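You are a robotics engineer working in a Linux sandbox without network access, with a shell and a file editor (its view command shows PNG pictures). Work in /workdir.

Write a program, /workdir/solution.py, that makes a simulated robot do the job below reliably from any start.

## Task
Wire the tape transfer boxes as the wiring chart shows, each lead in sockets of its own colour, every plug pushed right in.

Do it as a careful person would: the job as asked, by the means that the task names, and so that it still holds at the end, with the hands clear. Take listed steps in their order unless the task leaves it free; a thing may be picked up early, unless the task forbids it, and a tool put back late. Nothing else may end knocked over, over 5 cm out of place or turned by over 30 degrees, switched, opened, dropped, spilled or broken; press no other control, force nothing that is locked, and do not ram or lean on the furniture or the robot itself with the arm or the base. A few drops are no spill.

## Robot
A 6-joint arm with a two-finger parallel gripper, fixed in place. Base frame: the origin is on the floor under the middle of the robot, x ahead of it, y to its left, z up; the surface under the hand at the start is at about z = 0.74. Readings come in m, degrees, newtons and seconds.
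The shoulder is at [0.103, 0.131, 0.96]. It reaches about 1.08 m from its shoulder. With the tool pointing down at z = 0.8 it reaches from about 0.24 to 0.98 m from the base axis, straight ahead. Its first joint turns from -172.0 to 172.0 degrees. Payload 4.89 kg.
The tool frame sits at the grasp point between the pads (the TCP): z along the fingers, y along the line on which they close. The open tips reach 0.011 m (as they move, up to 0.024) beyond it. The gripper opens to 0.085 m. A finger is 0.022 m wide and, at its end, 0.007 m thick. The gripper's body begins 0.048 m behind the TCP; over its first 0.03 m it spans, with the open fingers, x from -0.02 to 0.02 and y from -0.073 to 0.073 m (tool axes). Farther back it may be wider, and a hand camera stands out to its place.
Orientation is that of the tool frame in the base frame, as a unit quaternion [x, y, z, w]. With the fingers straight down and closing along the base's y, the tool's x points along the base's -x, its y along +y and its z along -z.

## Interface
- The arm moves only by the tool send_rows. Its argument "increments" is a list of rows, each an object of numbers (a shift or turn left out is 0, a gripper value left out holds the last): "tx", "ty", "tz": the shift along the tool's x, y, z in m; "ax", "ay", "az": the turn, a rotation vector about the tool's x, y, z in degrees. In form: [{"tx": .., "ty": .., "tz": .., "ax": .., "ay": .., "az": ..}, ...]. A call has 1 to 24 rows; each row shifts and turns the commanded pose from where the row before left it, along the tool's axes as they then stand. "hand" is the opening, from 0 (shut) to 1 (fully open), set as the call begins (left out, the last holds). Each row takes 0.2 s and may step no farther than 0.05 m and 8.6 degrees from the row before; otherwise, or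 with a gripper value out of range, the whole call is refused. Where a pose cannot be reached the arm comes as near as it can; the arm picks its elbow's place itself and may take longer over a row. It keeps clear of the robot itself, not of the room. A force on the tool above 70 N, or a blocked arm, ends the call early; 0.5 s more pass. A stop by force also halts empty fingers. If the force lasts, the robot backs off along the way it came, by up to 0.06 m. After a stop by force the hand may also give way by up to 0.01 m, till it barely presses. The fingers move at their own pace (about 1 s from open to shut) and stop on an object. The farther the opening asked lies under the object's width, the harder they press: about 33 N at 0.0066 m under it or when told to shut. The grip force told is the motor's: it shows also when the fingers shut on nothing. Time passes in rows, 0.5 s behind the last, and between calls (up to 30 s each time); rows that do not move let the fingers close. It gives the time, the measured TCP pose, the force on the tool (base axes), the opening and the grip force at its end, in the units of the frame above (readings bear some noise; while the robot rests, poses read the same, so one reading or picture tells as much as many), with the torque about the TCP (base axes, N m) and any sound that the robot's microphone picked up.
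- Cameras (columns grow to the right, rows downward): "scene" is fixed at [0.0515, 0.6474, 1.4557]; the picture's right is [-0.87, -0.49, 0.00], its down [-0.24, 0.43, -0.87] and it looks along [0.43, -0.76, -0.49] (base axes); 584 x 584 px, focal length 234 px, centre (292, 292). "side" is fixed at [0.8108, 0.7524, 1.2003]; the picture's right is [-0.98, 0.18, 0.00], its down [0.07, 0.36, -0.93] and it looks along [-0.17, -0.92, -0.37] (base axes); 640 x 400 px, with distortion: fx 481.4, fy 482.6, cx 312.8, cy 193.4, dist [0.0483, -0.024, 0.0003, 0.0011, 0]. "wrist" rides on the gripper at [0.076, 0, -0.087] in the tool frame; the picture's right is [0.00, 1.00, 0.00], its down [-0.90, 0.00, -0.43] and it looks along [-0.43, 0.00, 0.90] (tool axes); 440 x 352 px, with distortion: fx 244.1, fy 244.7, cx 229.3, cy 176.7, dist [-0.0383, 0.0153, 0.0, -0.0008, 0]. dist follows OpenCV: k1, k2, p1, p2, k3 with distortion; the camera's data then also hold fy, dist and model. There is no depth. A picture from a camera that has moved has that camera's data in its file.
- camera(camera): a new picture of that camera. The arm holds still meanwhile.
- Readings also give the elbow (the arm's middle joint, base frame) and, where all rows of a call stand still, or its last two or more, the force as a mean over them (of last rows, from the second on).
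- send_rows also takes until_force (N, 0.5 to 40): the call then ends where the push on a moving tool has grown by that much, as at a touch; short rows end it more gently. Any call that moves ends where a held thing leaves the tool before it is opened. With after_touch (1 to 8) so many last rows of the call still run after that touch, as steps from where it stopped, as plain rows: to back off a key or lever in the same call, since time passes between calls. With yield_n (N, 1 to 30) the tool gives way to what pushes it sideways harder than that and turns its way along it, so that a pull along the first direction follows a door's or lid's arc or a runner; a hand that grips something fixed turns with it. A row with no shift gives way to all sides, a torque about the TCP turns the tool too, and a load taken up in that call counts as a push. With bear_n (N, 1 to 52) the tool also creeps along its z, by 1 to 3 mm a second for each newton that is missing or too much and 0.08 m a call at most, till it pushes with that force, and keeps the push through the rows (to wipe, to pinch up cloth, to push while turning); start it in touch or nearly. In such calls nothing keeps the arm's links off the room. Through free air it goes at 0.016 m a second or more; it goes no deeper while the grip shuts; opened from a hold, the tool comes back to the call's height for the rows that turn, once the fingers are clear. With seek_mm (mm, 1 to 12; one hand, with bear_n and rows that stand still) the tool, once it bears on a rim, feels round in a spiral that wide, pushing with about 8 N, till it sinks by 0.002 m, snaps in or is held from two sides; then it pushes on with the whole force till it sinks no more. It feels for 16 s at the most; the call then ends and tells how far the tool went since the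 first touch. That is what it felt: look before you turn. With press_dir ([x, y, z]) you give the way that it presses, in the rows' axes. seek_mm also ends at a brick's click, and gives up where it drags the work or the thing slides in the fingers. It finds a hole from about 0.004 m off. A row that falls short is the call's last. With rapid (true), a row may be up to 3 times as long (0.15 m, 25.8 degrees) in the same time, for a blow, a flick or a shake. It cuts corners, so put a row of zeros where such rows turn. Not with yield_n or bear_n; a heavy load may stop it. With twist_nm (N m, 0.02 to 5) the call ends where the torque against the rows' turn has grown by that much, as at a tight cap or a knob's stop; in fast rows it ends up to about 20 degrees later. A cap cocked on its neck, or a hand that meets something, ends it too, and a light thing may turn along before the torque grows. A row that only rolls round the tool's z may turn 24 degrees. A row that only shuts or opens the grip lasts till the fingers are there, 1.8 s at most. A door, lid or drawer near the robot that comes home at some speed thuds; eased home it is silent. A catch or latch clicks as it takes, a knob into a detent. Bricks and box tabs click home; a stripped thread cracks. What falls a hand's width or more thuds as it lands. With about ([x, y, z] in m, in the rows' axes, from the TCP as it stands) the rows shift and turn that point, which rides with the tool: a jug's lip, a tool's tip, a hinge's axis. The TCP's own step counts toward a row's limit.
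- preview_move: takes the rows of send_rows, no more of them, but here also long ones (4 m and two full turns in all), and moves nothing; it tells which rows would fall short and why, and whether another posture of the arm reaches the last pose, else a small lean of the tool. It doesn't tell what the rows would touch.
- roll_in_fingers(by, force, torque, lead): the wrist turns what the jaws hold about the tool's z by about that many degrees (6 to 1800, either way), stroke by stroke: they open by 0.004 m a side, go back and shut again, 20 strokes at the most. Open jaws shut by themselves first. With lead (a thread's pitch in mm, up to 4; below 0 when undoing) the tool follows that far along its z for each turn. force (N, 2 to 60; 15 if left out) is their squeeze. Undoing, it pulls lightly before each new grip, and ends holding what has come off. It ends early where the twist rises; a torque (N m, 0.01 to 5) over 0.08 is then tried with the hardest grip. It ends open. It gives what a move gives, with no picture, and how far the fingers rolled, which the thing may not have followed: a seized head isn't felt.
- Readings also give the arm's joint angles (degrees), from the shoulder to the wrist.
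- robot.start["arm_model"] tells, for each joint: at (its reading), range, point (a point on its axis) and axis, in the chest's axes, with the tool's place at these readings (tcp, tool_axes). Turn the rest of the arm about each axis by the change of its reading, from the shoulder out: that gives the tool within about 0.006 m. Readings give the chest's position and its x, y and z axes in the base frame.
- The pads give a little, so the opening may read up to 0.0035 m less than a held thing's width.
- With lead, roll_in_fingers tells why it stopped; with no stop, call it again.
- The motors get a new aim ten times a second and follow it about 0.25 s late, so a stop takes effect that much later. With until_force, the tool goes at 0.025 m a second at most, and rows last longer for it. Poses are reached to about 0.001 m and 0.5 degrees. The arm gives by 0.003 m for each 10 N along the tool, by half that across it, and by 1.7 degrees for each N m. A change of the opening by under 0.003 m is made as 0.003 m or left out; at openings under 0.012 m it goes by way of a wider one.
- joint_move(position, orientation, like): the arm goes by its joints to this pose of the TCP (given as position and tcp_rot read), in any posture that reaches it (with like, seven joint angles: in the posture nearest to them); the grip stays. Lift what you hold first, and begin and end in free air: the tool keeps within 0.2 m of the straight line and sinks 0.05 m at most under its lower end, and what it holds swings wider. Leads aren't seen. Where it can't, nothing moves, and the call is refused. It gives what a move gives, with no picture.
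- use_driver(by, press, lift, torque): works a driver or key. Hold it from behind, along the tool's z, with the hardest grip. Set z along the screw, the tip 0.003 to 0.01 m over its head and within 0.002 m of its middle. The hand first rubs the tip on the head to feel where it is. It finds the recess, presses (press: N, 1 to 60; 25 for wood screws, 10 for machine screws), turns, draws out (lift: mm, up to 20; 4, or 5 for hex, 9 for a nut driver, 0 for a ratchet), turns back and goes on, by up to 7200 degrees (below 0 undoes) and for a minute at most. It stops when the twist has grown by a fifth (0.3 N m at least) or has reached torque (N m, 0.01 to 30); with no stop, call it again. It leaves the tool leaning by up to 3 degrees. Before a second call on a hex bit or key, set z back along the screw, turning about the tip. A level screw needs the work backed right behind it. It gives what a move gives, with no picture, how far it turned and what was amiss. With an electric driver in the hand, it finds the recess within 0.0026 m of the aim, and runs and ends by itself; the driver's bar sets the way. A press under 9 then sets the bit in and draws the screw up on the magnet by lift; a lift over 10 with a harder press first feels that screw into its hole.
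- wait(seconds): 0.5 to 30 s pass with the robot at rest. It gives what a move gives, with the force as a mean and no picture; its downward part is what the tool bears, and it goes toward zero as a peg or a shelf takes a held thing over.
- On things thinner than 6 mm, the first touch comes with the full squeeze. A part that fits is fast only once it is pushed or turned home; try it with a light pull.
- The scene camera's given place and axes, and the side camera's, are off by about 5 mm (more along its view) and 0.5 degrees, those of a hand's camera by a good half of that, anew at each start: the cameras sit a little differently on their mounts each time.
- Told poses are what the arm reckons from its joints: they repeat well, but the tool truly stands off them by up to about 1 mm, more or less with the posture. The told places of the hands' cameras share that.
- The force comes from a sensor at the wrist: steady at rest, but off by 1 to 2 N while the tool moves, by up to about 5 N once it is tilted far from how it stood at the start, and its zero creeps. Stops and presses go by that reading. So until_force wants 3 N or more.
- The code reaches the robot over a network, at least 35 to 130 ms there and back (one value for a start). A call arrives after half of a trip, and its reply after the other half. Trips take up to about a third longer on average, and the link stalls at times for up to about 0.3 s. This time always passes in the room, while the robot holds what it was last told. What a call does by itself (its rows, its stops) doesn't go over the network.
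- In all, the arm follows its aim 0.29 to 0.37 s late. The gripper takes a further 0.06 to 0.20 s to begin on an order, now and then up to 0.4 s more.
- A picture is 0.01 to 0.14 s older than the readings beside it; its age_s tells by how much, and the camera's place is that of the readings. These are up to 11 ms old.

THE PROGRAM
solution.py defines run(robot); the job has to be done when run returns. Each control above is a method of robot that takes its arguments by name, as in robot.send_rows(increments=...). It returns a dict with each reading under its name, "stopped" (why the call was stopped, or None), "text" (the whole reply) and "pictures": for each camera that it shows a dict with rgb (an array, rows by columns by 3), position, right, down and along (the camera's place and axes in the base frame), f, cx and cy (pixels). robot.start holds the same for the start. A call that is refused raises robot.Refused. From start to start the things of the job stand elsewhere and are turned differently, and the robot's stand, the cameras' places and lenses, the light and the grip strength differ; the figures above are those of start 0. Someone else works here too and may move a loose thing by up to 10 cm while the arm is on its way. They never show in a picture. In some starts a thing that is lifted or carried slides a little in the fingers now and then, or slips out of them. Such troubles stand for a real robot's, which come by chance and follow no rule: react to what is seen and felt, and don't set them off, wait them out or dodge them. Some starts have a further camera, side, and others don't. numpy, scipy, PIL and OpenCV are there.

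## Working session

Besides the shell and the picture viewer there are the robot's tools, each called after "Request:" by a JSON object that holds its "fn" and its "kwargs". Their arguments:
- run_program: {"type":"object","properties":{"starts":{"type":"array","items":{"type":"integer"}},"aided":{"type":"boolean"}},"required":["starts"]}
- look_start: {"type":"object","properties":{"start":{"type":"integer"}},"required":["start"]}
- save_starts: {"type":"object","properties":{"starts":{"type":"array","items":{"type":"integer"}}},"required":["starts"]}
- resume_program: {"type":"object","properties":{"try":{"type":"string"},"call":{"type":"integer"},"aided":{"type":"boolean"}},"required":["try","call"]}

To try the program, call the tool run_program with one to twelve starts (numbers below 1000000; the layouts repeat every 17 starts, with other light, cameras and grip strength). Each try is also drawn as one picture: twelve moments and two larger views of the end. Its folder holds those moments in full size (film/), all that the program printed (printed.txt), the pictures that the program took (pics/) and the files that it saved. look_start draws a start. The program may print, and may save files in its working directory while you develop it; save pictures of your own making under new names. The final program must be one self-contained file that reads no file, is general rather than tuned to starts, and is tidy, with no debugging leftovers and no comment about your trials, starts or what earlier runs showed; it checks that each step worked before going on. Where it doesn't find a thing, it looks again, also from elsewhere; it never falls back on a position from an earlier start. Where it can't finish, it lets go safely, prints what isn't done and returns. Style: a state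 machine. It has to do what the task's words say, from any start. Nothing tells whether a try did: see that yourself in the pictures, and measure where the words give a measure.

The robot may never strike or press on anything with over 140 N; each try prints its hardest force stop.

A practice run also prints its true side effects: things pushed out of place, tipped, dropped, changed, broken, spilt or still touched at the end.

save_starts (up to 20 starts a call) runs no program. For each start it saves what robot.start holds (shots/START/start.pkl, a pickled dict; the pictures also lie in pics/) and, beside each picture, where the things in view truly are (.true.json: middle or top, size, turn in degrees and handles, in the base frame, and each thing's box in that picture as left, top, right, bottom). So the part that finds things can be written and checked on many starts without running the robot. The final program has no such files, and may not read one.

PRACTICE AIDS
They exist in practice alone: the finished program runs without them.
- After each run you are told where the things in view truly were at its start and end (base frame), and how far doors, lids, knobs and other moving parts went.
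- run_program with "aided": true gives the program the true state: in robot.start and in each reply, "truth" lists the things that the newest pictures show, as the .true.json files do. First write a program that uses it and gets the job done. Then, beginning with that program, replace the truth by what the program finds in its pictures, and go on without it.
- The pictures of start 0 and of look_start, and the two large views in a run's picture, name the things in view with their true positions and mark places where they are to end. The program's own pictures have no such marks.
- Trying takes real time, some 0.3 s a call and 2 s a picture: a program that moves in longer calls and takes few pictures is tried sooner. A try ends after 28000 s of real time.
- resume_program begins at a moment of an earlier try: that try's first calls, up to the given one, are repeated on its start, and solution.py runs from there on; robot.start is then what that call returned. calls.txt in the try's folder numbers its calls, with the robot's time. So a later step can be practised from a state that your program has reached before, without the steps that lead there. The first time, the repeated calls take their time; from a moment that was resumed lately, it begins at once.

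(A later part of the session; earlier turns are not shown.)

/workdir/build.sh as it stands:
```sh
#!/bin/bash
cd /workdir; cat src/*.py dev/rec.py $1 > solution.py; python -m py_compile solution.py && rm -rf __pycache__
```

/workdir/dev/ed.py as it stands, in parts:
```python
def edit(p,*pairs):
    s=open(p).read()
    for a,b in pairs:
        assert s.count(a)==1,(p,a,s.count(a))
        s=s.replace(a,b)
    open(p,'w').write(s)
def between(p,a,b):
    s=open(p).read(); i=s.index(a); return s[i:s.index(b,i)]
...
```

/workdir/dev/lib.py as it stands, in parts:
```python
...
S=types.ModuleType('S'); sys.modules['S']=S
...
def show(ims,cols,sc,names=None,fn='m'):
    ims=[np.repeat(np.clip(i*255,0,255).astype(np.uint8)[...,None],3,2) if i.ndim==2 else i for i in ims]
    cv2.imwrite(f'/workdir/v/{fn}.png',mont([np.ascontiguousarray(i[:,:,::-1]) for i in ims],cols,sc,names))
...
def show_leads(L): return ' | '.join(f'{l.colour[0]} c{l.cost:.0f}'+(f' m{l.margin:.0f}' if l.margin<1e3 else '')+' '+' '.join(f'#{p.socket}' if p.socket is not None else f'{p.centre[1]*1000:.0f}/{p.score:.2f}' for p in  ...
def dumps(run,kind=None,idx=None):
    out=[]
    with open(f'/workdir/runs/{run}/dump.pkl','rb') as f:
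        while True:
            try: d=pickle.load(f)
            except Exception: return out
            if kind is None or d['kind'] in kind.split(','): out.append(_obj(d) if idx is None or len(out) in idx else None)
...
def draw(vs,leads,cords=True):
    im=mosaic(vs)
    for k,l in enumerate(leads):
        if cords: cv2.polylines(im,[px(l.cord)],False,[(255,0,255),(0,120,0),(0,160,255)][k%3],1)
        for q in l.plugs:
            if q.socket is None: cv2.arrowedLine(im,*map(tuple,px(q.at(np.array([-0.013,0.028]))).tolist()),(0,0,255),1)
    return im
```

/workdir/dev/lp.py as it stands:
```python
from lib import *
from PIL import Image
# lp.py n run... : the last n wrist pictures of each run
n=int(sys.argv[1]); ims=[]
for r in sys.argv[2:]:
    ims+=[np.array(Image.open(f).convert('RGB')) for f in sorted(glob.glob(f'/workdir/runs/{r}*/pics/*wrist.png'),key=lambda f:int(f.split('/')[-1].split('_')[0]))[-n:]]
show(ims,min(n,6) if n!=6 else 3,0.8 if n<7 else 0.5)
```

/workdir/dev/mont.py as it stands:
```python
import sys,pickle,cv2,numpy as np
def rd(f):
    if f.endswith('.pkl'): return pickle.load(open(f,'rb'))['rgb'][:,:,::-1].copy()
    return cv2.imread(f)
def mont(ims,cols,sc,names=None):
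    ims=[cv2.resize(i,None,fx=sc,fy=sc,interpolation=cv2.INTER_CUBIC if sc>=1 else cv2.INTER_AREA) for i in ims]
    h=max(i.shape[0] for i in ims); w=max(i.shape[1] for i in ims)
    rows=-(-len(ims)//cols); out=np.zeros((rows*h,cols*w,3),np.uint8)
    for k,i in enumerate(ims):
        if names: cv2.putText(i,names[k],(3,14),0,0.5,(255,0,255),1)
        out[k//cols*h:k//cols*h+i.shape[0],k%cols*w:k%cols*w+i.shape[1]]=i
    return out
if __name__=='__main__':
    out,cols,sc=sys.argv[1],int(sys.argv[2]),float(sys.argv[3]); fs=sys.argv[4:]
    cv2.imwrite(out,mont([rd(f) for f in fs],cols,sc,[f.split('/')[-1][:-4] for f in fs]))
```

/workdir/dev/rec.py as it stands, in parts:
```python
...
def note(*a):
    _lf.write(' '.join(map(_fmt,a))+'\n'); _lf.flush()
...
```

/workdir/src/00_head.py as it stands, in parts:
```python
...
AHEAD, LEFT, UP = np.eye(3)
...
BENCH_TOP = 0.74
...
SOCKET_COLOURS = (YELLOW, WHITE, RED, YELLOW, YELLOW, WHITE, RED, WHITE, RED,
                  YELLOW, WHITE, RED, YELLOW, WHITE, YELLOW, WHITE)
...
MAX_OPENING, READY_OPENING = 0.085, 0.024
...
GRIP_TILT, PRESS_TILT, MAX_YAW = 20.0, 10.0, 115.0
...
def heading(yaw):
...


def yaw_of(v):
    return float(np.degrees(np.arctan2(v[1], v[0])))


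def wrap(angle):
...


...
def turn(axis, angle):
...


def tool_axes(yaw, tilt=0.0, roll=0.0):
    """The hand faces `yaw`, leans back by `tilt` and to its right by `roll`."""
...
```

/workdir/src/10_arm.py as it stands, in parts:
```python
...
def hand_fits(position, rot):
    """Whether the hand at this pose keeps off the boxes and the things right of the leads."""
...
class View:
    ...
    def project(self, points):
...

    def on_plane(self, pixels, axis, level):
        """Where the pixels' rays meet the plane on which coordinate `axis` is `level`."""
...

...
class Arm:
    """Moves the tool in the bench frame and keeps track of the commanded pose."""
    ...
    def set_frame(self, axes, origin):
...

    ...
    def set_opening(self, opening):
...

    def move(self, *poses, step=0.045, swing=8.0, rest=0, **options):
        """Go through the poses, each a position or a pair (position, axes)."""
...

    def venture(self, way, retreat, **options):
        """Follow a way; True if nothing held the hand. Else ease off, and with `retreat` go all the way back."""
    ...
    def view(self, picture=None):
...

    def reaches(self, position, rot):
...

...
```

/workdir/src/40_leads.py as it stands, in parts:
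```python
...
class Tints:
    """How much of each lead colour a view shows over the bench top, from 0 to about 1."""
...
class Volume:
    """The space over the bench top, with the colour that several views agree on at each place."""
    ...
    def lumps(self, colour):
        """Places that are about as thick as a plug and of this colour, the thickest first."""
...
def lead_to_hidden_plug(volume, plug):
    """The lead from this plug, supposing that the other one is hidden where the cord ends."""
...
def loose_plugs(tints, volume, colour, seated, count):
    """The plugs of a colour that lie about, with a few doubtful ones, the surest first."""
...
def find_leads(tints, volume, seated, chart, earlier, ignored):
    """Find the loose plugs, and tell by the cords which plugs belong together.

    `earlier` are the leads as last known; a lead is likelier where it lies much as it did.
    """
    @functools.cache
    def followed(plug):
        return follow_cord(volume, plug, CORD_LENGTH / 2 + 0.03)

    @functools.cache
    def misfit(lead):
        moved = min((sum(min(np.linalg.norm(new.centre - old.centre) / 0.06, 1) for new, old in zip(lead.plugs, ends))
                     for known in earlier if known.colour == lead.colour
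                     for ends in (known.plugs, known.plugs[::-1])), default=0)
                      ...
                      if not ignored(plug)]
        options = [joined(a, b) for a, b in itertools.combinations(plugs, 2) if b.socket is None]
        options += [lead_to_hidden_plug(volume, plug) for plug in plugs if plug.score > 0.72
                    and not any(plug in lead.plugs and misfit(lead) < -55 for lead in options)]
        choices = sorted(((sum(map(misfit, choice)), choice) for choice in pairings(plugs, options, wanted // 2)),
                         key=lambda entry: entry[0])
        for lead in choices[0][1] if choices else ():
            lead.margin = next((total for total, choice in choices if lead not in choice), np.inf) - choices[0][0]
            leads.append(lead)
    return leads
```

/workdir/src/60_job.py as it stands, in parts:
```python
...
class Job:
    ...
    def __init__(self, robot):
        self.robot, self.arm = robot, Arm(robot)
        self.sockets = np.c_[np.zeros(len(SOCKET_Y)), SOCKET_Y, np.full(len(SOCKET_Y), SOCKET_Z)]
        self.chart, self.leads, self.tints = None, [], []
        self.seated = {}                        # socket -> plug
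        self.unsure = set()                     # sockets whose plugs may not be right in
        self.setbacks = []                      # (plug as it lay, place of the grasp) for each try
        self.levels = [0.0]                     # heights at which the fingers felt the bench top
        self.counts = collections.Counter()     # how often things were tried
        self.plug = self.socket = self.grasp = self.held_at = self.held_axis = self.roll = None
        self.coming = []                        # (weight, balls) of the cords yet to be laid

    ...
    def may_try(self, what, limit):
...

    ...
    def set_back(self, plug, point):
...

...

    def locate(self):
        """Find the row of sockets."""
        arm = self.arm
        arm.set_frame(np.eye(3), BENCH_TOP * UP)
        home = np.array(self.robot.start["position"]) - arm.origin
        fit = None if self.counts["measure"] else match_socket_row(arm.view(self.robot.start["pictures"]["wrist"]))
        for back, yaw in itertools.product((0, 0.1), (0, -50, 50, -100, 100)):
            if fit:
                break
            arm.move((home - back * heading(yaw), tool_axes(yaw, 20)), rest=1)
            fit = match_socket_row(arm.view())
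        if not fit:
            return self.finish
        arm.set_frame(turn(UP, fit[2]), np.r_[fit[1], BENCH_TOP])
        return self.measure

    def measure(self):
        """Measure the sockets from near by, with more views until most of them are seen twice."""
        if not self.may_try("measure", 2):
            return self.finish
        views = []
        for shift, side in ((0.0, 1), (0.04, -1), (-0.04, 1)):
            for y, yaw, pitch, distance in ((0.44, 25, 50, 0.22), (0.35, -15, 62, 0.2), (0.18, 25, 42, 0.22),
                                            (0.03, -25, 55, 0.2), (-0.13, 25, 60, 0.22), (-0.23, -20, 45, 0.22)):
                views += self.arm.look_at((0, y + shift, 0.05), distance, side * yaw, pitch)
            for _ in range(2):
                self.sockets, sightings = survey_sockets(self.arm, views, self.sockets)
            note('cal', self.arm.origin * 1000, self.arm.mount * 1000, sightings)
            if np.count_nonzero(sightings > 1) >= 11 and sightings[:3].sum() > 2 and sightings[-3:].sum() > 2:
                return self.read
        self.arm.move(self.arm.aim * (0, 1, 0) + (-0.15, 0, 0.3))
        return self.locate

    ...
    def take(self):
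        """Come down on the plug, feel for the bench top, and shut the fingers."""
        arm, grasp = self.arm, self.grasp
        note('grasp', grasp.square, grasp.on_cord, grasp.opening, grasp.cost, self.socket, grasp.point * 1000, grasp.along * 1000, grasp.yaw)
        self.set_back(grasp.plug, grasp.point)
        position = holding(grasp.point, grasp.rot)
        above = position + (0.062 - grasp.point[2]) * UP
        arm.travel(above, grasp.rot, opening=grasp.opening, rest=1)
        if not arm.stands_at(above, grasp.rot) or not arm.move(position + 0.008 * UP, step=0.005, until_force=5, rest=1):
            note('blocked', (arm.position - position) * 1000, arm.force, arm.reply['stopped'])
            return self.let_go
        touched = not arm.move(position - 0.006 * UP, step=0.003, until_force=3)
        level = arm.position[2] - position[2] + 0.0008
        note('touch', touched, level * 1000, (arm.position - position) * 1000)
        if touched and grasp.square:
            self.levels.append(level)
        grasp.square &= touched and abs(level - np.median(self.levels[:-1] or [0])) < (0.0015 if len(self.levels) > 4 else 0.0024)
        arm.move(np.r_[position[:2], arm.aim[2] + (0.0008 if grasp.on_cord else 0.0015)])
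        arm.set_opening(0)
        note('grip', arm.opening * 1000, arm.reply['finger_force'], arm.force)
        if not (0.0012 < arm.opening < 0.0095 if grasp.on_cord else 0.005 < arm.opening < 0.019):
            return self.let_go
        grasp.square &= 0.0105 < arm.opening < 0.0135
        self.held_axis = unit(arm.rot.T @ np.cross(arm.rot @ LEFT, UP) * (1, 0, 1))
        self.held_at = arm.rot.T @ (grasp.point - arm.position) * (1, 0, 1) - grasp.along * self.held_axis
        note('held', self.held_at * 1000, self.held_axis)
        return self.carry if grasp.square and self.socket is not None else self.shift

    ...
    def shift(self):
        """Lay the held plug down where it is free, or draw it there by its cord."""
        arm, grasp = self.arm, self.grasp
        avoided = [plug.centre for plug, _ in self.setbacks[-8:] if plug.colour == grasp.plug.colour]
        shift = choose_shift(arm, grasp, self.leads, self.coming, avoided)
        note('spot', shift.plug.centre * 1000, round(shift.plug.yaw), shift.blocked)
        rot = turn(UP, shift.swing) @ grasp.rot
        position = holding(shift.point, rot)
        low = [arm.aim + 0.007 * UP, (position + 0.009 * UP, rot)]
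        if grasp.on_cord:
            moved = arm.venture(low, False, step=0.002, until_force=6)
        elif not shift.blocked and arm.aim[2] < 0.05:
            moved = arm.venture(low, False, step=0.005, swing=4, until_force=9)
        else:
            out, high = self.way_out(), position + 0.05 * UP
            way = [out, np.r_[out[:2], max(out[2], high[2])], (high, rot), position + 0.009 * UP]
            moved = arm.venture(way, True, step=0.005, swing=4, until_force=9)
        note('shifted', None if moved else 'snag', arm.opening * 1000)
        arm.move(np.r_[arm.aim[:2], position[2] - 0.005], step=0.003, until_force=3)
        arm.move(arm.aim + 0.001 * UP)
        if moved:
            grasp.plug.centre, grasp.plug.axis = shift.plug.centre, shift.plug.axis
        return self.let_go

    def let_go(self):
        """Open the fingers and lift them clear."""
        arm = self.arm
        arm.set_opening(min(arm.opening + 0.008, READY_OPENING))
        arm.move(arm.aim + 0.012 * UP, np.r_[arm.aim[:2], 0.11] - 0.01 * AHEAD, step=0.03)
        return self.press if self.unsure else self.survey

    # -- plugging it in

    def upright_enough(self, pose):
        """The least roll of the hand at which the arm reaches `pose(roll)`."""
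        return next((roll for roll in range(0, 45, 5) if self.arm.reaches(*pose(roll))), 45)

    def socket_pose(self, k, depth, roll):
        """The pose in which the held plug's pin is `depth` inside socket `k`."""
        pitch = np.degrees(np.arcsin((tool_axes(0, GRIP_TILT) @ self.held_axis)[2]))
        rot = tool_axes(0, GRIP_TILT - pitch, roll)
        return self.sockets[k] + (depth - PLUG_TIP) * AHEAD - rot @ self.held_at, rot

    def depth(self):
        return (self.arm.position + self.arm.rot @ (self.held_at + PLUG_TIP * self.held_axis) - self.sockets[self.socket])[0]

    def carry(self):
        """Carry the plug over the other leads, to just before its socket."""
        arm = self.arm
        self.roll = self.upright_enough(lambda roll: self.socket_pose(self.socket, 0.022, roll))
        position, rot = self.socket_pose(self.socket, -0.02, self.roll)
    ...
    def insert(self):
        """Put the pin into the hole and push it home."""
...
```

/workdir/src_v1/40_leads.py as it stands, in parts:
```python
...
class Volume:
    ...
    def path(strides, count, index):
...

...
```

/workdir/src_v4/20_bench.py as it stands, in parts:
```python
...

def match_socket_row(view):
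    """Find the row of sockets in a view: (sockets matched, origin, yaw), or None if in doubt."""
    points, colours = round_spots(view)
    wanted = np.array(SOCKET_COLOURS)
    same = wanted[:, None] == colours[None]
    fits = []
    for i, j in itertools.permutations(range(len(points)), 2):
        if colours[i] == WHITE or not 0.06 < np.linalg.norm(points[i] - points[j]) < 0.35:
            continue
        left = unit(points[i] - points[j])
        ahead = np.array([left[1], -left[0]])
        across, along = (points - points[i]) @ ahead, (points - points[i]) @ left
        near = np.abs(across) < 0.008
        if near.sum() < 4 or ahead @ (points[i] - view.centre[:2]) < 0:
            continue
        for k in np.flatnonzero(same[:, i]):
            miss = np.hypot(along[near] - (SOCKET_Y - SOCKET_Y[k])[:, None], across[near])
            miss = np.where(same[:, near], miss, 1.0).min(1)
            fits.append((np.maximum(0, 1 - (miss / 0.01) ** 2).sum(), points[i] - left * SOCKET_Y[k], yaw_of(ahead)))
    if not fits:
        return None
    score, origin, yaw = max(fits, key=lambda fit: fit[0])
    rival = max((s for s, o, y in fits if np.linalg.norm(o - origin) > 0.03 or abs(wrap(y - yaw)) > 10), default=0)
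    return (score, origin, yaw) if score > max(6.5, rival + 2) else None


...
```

View /workdir/v/m.png

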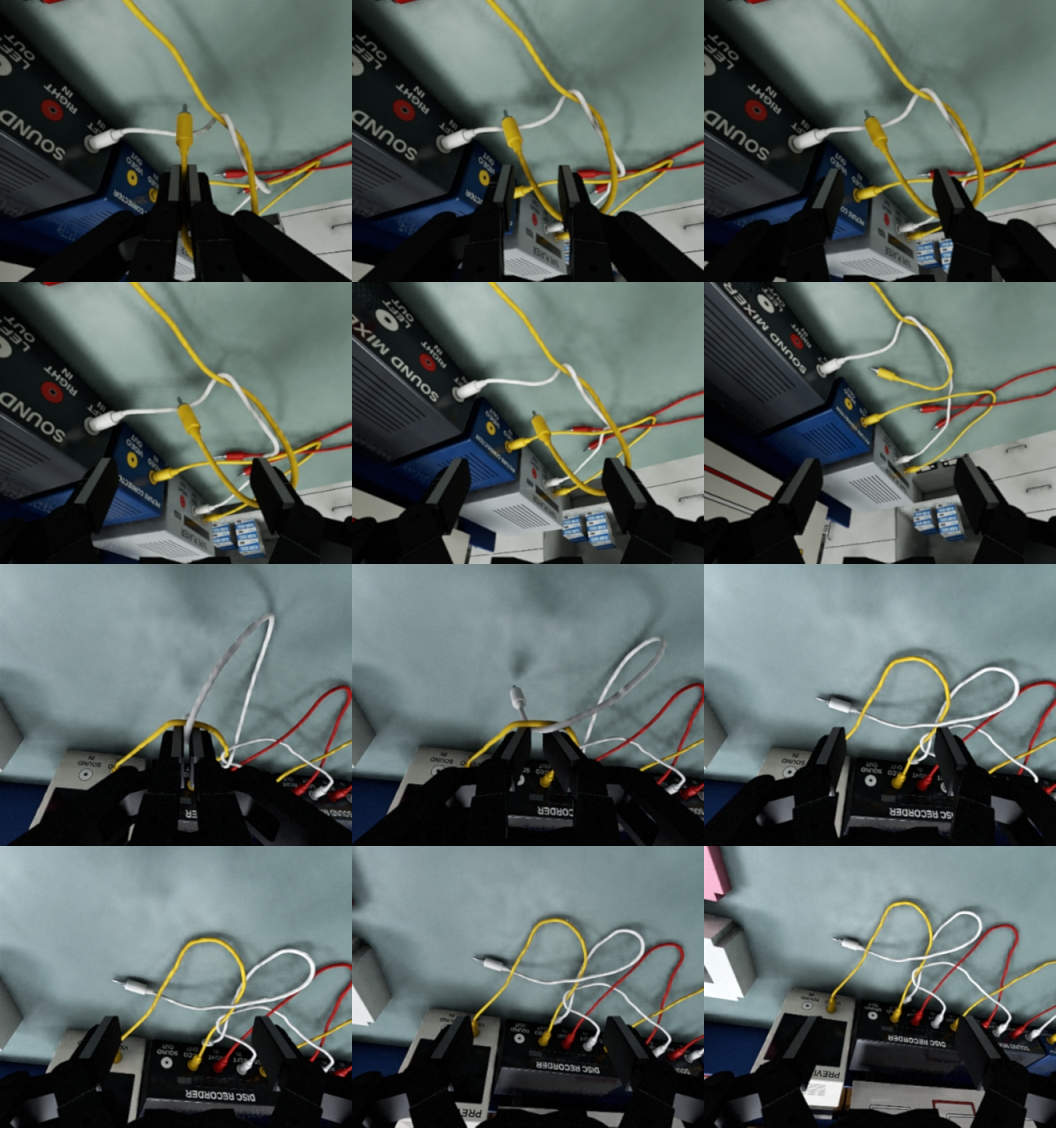

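```bash
cd /workdir/dev && cat sv.py; python - <<'E'
from lib import *
D=dumps('018_start58','survey',[14,16,17,18,19,20,21,22,24,25])
ims=[];names=[]
for k,d in enumerate(D):
    if d and len(ims)<9:
        im=draw(d['views'][:5],d['job']['leads'],False)[:,520:]; ims.append(im); names.append(str(k)); print(k,show_leads(d['job']['leads']).split('|',3)[-1])
show(ims,3,1,names)
E
```

```text
from lib import *
# sv.py run i j k... [c]  : survey mosaics (first five views)
a=sys.argv[2:]; c='c' in a
idx=[int(x) for x in a if x!='c']
D=dumps(sys.argv[1],'survey',idx)
show([draw(D[i]['views'][:5],D[i]['job']['leads'],c) for i in idx],2 if len(idx)>2 else 1,0.9 if len(idx)>2 else 1.4,[f'{i} n{D[i]["n"]}' for i in idx])
for i in idx: print(i,show_leads(D[i]['job']['leads']))
14  y c8 #4 #9 | r c9 #8 #11 | y c8 m65 -310/0.94 -266/0.87 | w c10 m40 -43/0.92 -127/0.87 | w c13 m17 -211/0.83 -157/0.82
16  y c8 #4 #9 | w c14 #7 #10 | r c13 #8 #11 | y c9 m70 -226/0.96 -253/0.96 | w c10 m59 -85/0.83 -159/0.82
17  y c9 #4 #9 | w c13 #7 #10 | r c16 #8 #11 | y c10 m69 -229/0.96 -254/0.96 | w c11 m64 -157/0.87 -85/0.86
18  y c9 #4 #9 | w c14 #7 #10 | r c14 #8 #11 | y c12 m59 #12 -242/0.95 | w c12 m58 -112/0.89 -73/0.87
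19  y c8 #4 #9 | w c14 #7 #10 | r c14 #8 #11 | y c17 #12 #14 | w c13 m60 -103/0.82 -90/0.75
20  y c9 #4 #9 | w c13 #7 #10 | r c12 #8 #11 | y c13 #12 #14 | w c9 m33 -91/0.82 -93/0.79
21  y c8 #4 #9 | w c33 #7 #10 | r c13 #8 #11 | y c24 #12 #14 | w c42 m6 -185/0.61 -121/0.45
22  y c8 #4 #9 | w c30 #7 #10 | r c10 #8 #11 | y c17 #12 #14
24  y c8 #4 #9 | w c31 #7 #10 | r c10 #8 #11 | y c17 #12 #14
```

View /workdir/v/m.png

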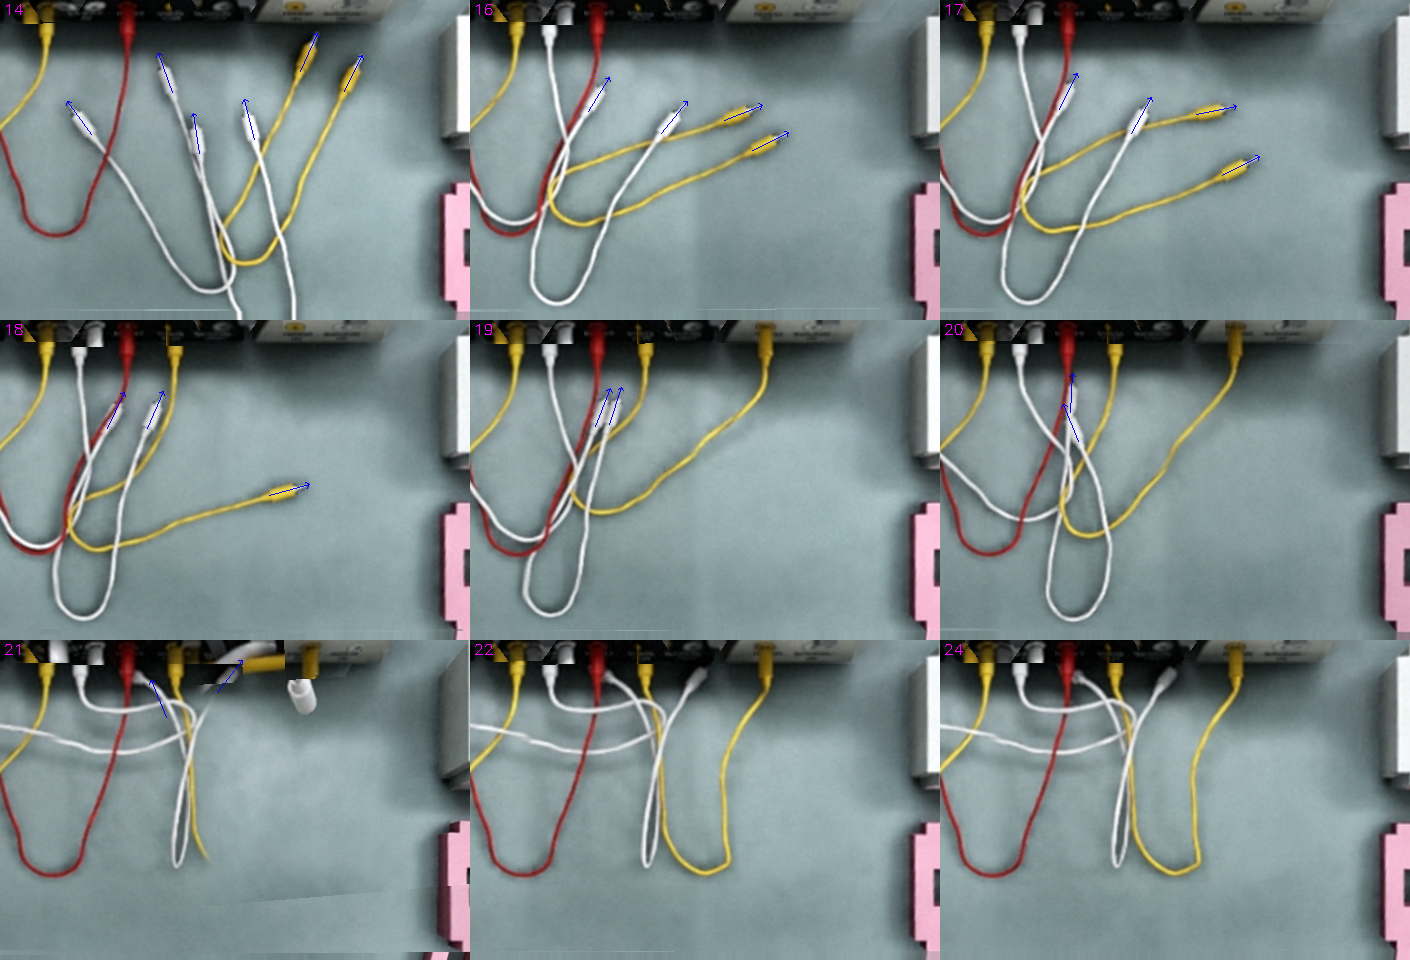

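```bash
cd /workdir && cat > /tmp/x.py <<'E'
def _run(robot):
    arm=Arm(robot)
    def rep(t): 
        arm.view(); print(t, np.round(arm.position*1000), np.round(arm.force,1), round(arm.opening*1000,1), arm.reply['stopped'], arm.reply.get('heard'))
    r0=arm.aim_rot
    arm.set_opening(0.05); rep('50')
    arm.move((arm.aim,r0@turn(LEFT,-22)),step=0.005,swing=4,until_force=5,rest=1); rep('tip')
    arm.move((arm.aim,r0@turn(LEFT,-45)),step=0.005,swing=4,until_force=5,rest=1); rep('tip')
    arm.move(arm.aim+0.03*UP,step=0.005,until_force=5,rest=1); rep('up')
    arm.move((arm.aim,r0),step=0.005,swing=4,until_force=5,rest=1); rep('back')
    arm.set_opening(0); rep('shut')
E
./build.sh /tmp/x.py; cd dev; python -c "
from lib import *
print(S.tool_axes(0,20)@S.turn(S.LEFT,-45)-S.tool_axes(0,-25))"
```

```text
[[ 0.484  0.     1.329]
 [ 0.     0.     0.   ]
 [-1.329  0.     0.484]]
```

Request:
{"fn": "resume_program", "kwargs": {"try": "018_start54", "call": 200}}

```text
start 54: the program ran to its end; ended at 408 s after 12 calls; force stops 0; side effects: rig yellow lead3 is still touched; picture: runs/023_start54/film.png
truly, at the start (base frame, m): yellow lead middle [0.786, 0.23, 0.744]; yellow plug middle [0.911, 0.208, 0.746], turned -113.0 degrees; yellow plug middle [0.9, 0.177, 0.746], turned -102.0 degrees; white lead middle [0.685, 0.071, 0.744]; white plug middle [0.801, 0.02, 0.746], turned -124.0 degrees; white plug middle [0.775, -0.019, 0.746], turned -126.0 degrees; red lead middle [0.834, 0.144, 0.743]; red plug middle [0.946, 0.071, 0.746], turned -128.0 degrees; red plug middle [0.907, 0.048, 0.746], turned -130.0 degrees; yellow lead middle [0.639, 0.079, 0.745]; yellow plug middle [0.683, -0.034, 0.746], turned -167.0 degrees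; yellow plug middle [0.642, -0.054, 0.746], turned -169.0 degrees; white lead middle [0.492, -0.213, 0.742]; white plug middle [0.613, -0.253, 0.746], turned -119.0 degrees; white plug middle [0.59, -0.295, 0.746], turned -119.0 degrees; red lead middle [0.619, -0.067, 0.742]
truly, at the end (base frame, m): yellow lead middle [0.878, 0.119, 0.766]; yellow plug middle [0.902, -0.023, 0.78], turned -135.0 degrees; white lead middle [0.832, 0.044, 0.782]; white plug middle [0.827, -0.098, 0.78], turned -135.0 degrees; red lead middle [0.808, 0.18, 0.745]; red plug middle [0.9, 0.116, 0.746], turned 67.0 degrees; red plug middle [0.877, 0.07, 0.746], turned 24.0 degrees; yellow lead middle [0.739, -0.071, 0.801]; yellow plug middle [0.823, -0.057, 0.791], turned 152.0 degrees; yellow plug middle [0.691, -0.234, 0.78], turned -136.0 degrees; white lead middle [0.492, -0.213, 0.742]; white plug middle [0.613, -0.253, 0.746], turned -119.0 degrees; white plug middle [0.59, -0.295, 0.746], turned -119.0 degrees; red lead middle [0.618, -0.068, 0.742]; red plug middle [0.728, -0.141, 0.746], turned -151.0 degrees; red plug middle [0.685, -0.157, 0.746], turned -156.0 degrees
50 [781. -32. 111.] [-0.8 -0.4 -1.2] 50.4 None None
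tip [780. -32. 111.] [-0.4 -0.4 -1.3] 50.4 None None
tip [780. -32. 111.] [-1.   0.4 -2.5] 50.4 None None
up [780. -32. 141.] [-0.7  0.1 -2.8] 50.4 None None
back [780. -33. 141.] [-0.4 -0.6 -0.8] 50.4 None None
shut [780. -33. 141.] [-0.5 -0.4 -1.3] 0.0 None None
```

```bash
cd /workdir/dev && python lp.py 6 023
```

```text
(no output)
```

View /workdir/v/m.png

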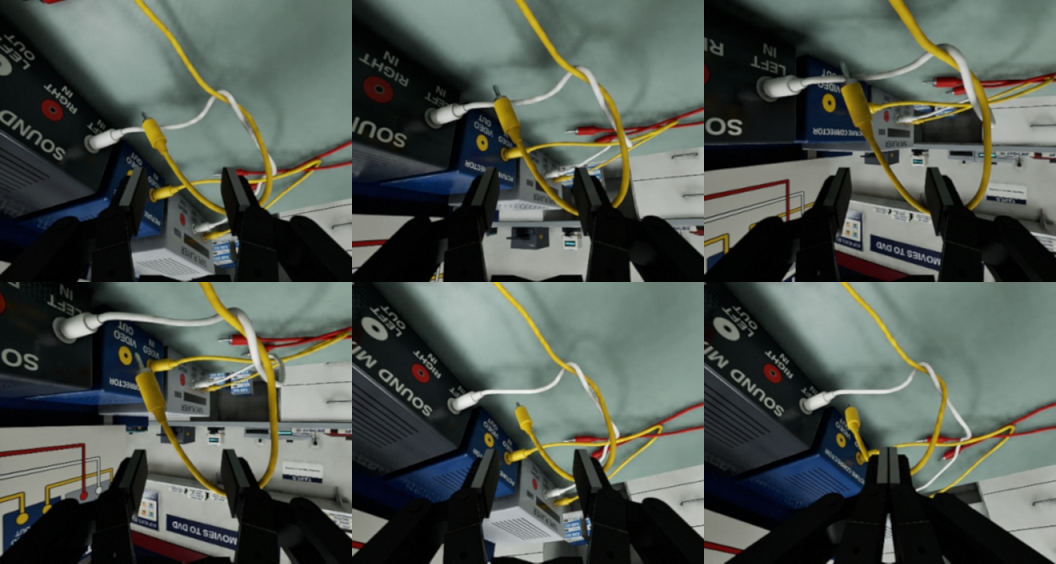

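```bash
cd /workdir && sed -i 's/turn(LEFT,-22)/turn(LEFT,20)/; s/turn(LEFT,-45)/turn(LEFT,40)/' /tmp/x.py && ./build.sh /tmp/x.py
```

```text
(no output)
```

Request:
{"fn": "resume_program", "kwargs": {"try": "018_start54", "call": 200}}

```text
start 54: the program ran to its end; ended at 408 s after 12 calls; force stops 0; side effects: none; picture: runs/024_start54/film.png
truly, at the start (base frame, m): yellow lead middle [0.786, 0.23, 0.744]; yellow plug middle [0.911, 0.208, 0.746], turned -113.0 degrees; yellow plug middle [0.9, 0.177, 0.746], turned -102.0 degrees; white lead middle [0.685, 0.071, 0.744]; white plug middle [0.801, 0.02, 0.746], turned -124.0 degrees; white plug middle [0.775, -0.019, 0.746], turned -126.0 degrees; red lead middle [0.834, 0.144, 0.743]; red plug middle [0.946, 0.071, 0.746], turned -128.0 degrees; red plug middle [0.907, 0.048, 0.746], turned -130.0 degrees; yellow lead middle [0.639, 0.079, 0.745]; yellow plug middle [0.683, -0.034, 0.746], turned -167.0 degrees; yellow plug middle [0.642, -0.054, 0.746], turned -169.0 degrees; white lead middle [0.492, -0.213, 0.742]; white plug middle [0.613, -0.253, 0.746], turned -119.0 degrees; white plug middle [0.59, -0.295, 0.746], turned -119.0 degrees; red lead middle [0.619, -0.067, 0.742]
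truly, at the end (base frame, m): yellow lead middle [0.876, 0.118, 0.765]; yellow plug middle [0.902, -0.023, 0.78], turned -135.0 degrees; white lead middle [0.831, 0.046, 0.767]; white plug middle [0.827, -0.097, 0.78], turned -136.0 degrees; red lead middle [0.808, 0.18, 0.746]; red plug middle [0.9, 0.116, 0.746], turned 67.0 degrees; red plug middle [0.877, 0.07, 0.746], turned 24.0 degrees; yellow lead middle [0.735, -0.065, 0.772]; yellow plug middle [0.794, -0.066, 0.758], turned 147.0 degrees; yellow plug middle [0.691, -0.234, 0.78], turned -136.0 degrees; white lead middle [0.492, -0.213, 0.742]; white plug middle [0.613, -0.253, 0.746], turned -119.0 degrees; white plug middle [0.59, -0.295, 0.746], turned -119.0 degrees; red lead middle [0.618, -0.068, 0.742]; red plug middle [0.728, -0.141, 0.746], turned -151.0 degrees; red plug middle [0.685, -0.157, 0.746], turned -156.0 degrees
50 [781. -32. 111.] [-0.8 -0.4 -1.2] 50.4 None None
tip [780. -33. 111.] [ 0.1 -0.4 -0.3] 50.4 None None
tip [780. -32. 111.] [-0.3 -0.7 -0.7] 50.4 None None
up [781. -32. 141.] [-0.3 -0.5 -0.7] 50.4 None None
back [780. -33. 141.] [-0.5 -0.5 -0.9] 50.4 None None
shut [780. -33. 141.] [-0.4 -0.6 -1.1] 0.0 None None
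```

```bash
cd /workdir/dev && python lp.py 6 024
```

```text
(no output)
```

View /workdir/v/m.png

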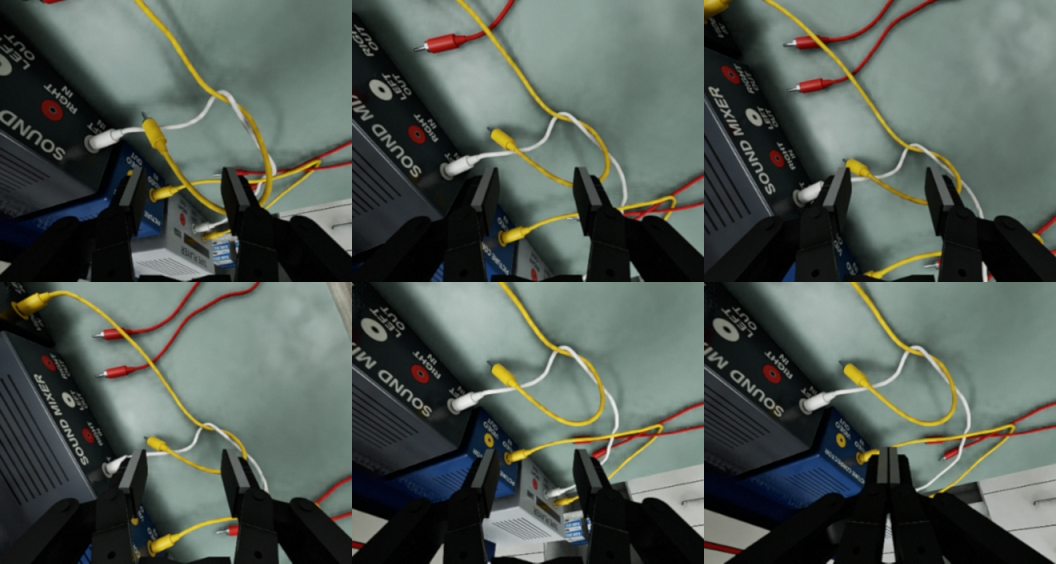

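```bash
cd /workdir/dev && cat > /tmp/d.py <<'E'
from lib import *
d=dumps('018_start58','survey',[24])[24]; j=d['job']
T=[S.Tints(v) for v in d['views']]; V=S.Volume(T); print(len(T))
seated=[p for p in j['seated'].values() if p.colour=='white']
print([np.round(p*1000).tolist() for p in V.lumps('white')][:14])
for p in S.loose_plugs(T,V,'white',seated,2): print(p.centre*1000,round(p.yaw),round(p.pitch),round(p.score,2),S.lead_to_hidden_plug(V,p).cost)
vs=[v for v in d['views'] if abs(v.on_plane(v.lens[:2,2],2,0)[1]+0.15)<0.1]
ims=[]
for v in vs[:6]:
    c=v.project(np.array([-0.05,-0.15,0.02])).astype(int); im=np.pad(v.rgb,((100,100),(100,100),(0,0)))[c[1]+30:c[1]+170,c[0]+10:c[0]+190]
    ims.append(cv2.resize(im[::-1,::-1],None,fx=2.3,fy=2.3,interpolation=cv2.INTER_CUBIC))
show(ims,3,1)
E
PYTHONPATH=. python /tmp/d.py
```

```text
Traceback (most recent call last):
  File "/tmp/d.py", line 1, in <module>
    from lib import *
  File "/workdir/dev/lib.py", line 1, in <module>
    import sys,glob,pickle,types,cv2,numpy as np,os,time
ModuleNotFoundError: No module named 'cv2'
```

View /workdir/v/m.png

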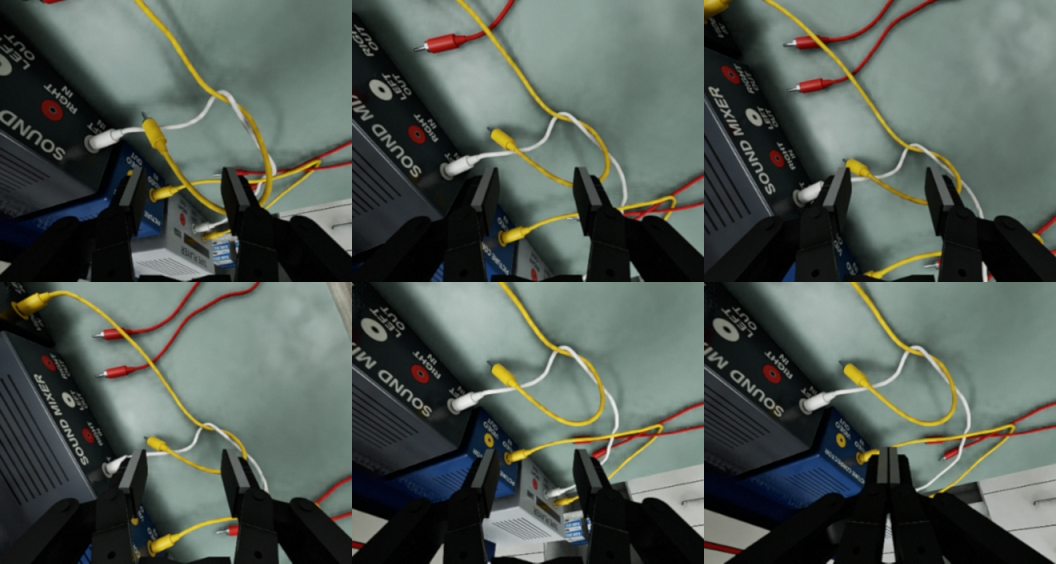

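```bash
cd /workdir/dev && python - < /tmp/d.py
```

```text
16
[[-23.0, 422.0, 50.0], [-18.0, 192.0, 38.0], [-20.0, 104.0, 42.0], [-17.0, -46.0, 38.0], [-29.0, -178.0, 18.0], [-54.0, -124.0, 46.0], [-69.0, -151.0, 46.0], [-27.0, -102.0, 30.0], [-99.0, 213.0, 22.0], [-123.0, 225.0, 14.0], [-69.0, 414.0, 38.0], [-153.0, 334.0, 10.0], [-58.0, 195.0, 34.0], [-49.0, -49.0, 38.0]]
[ -27.048 -180.288   16.082] -34 -2 0.43 18.508968644564
[-64.465 418.069  33.382] 34 3 0.4 15.291898069425574
```

View /workdir/v/m.png

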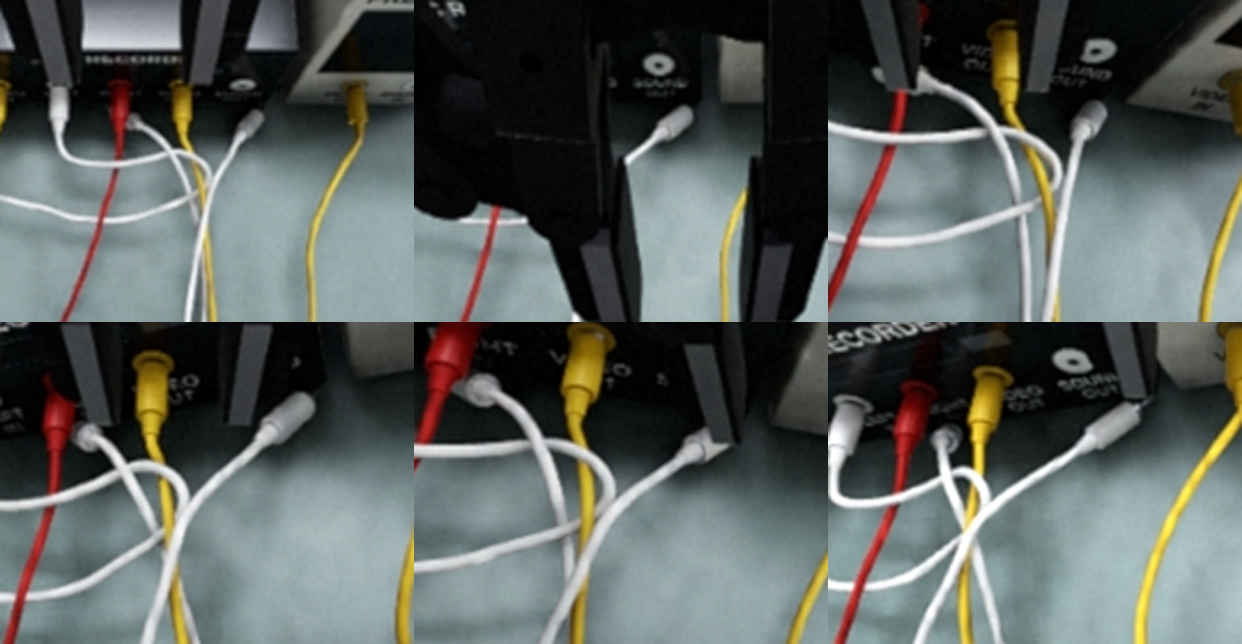

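```bash
cd /workdir && cat > /tmp/e3.py <<'E'
import sys,re; sys.path.insert(0,'dev'); from ed import *
edit(J,(between(J,"    def locate(self):","    def measure(self):"),'''    def locate(self):
        """Look round from well above the bench, until two views agree on where the row of sockets is."""
        arm, rows = self.arm, []
        arm.set_frame(np.eye(3), BENCH_TOP * UP)
        for (reach, height, tilt), bearing in itertools.product(((0.46, 0.32, 18), (0.54, 0.3, 24)), (-25, -8, -42, 10, -58, 26)):
            arm.move((reach * heading(bearing) + height * UP, tool_axes(bearing, tilt)), rest=1, opening=MAX_OPENING)
            row = match_socket_row(arm.view())
            note('row', bearing, row)
            if row and any(same_row(row, other) for other in rows):
                arm.set_frame(turn(UP, row[1]), np.r_[row[0], BENCH_TOP])
                return self.measure
            rows += [row] if row else []
        return self.finish

'''),
(between(J,"    def let_go(self):","    # -- plugging it in"),'''    def let_go(self):
        """Open the fingers and draw them out of the leads, the way they point."""
        arm, pointing = self.arm, self.arm.aim_rot @ UP
        arm.set_opening(min(arm.opening + 0.008, READY_OPENING))
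        out = arm.aim + max(0.11 - arm.aim[2], 0.01) / pointing[2] * pointing
        if not arm.move(np.r_[min(out[0], arm.aim[0]), out[1:]], step=0.01, until_force=6) or self.tangled:
            return self.shed
        return self.press if self.unsure else self.survey

    def shed(self):
        """Make sure that no cord hangs on the fingers: tip them forward, open wide, and rise till one would pull."""
        arm, attempt = self.arm, ("shed", self.counts["survey"])
        if not self.may_try(attempt, 4):
            return self.finish
        force, spot = 6 * self.counts[attempt], np.array([min(arm.aim[0], -0.11), arm.aim[1], 0.1])
        yaw = np.clip(yaw_of(arm.aim_rot @ LEFT) - 90 + (0, 0, 50, -100, 50)[self.counts[attempt]], -MAX_YAW, MAX_YAW)
        rots = [tool_axes(yaw, tilt) for tilt in (-15, -5, 5, 15)]
        rot = next((rot for rot in rots if hand_fits(spot, rot) and arm.reaches(spot, rot)), arm.aim_rot)
        arm.move((spot, rot), step=0.01, swing=5, until_force=force)
        high = np.array([-0.2, np.clip(spot[1], -0.1, 0.05), 0.38])
        free = arm.venture([arm.aim + 0.04 * UP, (high, tool_axes(0))], True, opening=0.06, step=0.02, until_force=force)
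        note('shed', free, arm.force, arm.reply['stopped'], arm.reply.get('heard'))
        self.tangled = not free
        return self.shed if self.tangled else self.press if self.unsure else self.survey

'''),
("        self.set_back(grasp.plug, grasp.point)\n","        self.set_back(grasp.plug, grasp.point)\n        self.tangled = grasp.on_cord\n"),
("""        if moved:
            grasp.plug.centre""","""        self.tangled |= not moved
        if moved:
            grasp.plug.centre"""),
("        self.coming = []                        # (weight","        self.tangled = False                    # whether a cord may have gone round a finger\n        self.coming = []                        # (weight"))
edit(B,("(sockets matched, origin, yaw), or None","(origin, yaw), or None"),
("""    rival = max((s for s, o, y in fits if np.linalg.norm(o - origin) > 0.03 or abs(wrap(y - yaw)) > 10), default=0)
    return (score, origin, yaw) if score > max(6.5, rival + 2) else None
""","""    rival = max((fit[0] for fit in fits if not same_row(fit[1:], (origin, yaw))), default=0)
    note('  match', score, rival)
    return (origin, yaw) if score > max(6.5, rival + 2) else None
"""),
("def match_socket_row(view):",'''def same_row(first, second):
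    return np.linalg.norm(first[0] - second[0]) < 0.03 and abs(wrap(first[1] - second[1])) < 10


def match_socket_row(view):'''))
edit(L,("""            leads.append(lead)
    return leads
""","""            leads.append(lead)
        for plug in plugs:
            known = [lead for lead in leads if lead.colour == colour]
            if 2 * len(known) < SOCKET_COLOURS.count(colour) and not any(plug in lead.plugs for lead in known):
                lead = lead_to_hidden_plug(volume, plug)
                if lead.cost < 35 and all(np.median(cdist(lead.cord, other.cord).min(1)) > 0.008 for other in known):
                    leads.append(lead)
    return leads
"""),
("""    `earlier` are the leads as last known; a lead is likelier where it lies much as it did.
""","""    `earlier` are the leads as last known; a lead is likelier where it lies much as it did.
    Where one is missing, a doubtful plug will do, if a cord of its own runs from it.
"""))
E
python /tmp/e3.py && sed -i 's/^S=types.ModuleType(.S.); /&S.note=lambda *a:None; /' dev/lib.py && cd dev && python - <<'E'
from lib import *
D=dumps('018_start58','survey',[21,22,23,24,25])
for k in (22,23,24,25):
    d=D[k]; j=d['job']; T=[S.Tints(v) for v in d['views']]; V=S.Volume(T)
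    L=S.find_leads(T,V,j['seated'],j['chart'],[l for l in D[21]['job']['leads']],lambda p:False); print(show_leads(L).split('|',6)[-1])
E
cd ..; cat > /tmp/x.py <<'E'
def _run(robot):
    arm=Arm(robot)
    for (reach, height, tilt), bearing in itertools.product(((0.46, 0.32, 18), (0.54, 0.3, 24)), (-25, -8, -42, 10, -58, 26)):
        ok=arm.move((reach * heading(bearing) + height * UP, tool_axes(bearing, tilt)), rest=1, opening=MAX_OPENING)
        note('row',bearing,ok,match_socket_row(arm.view()))
E
./build.sh /tmp/x.py
```

```text
 y c17 #12 #14
 y c17 #12 #14 | w c33 m6 -180/0.49 -121/0.40
 y c17 #12 #14 | w c19 -180/0.43 1/0.00
 y c17 #12 #14 | w c18 -181/0.48 3/0.00
```

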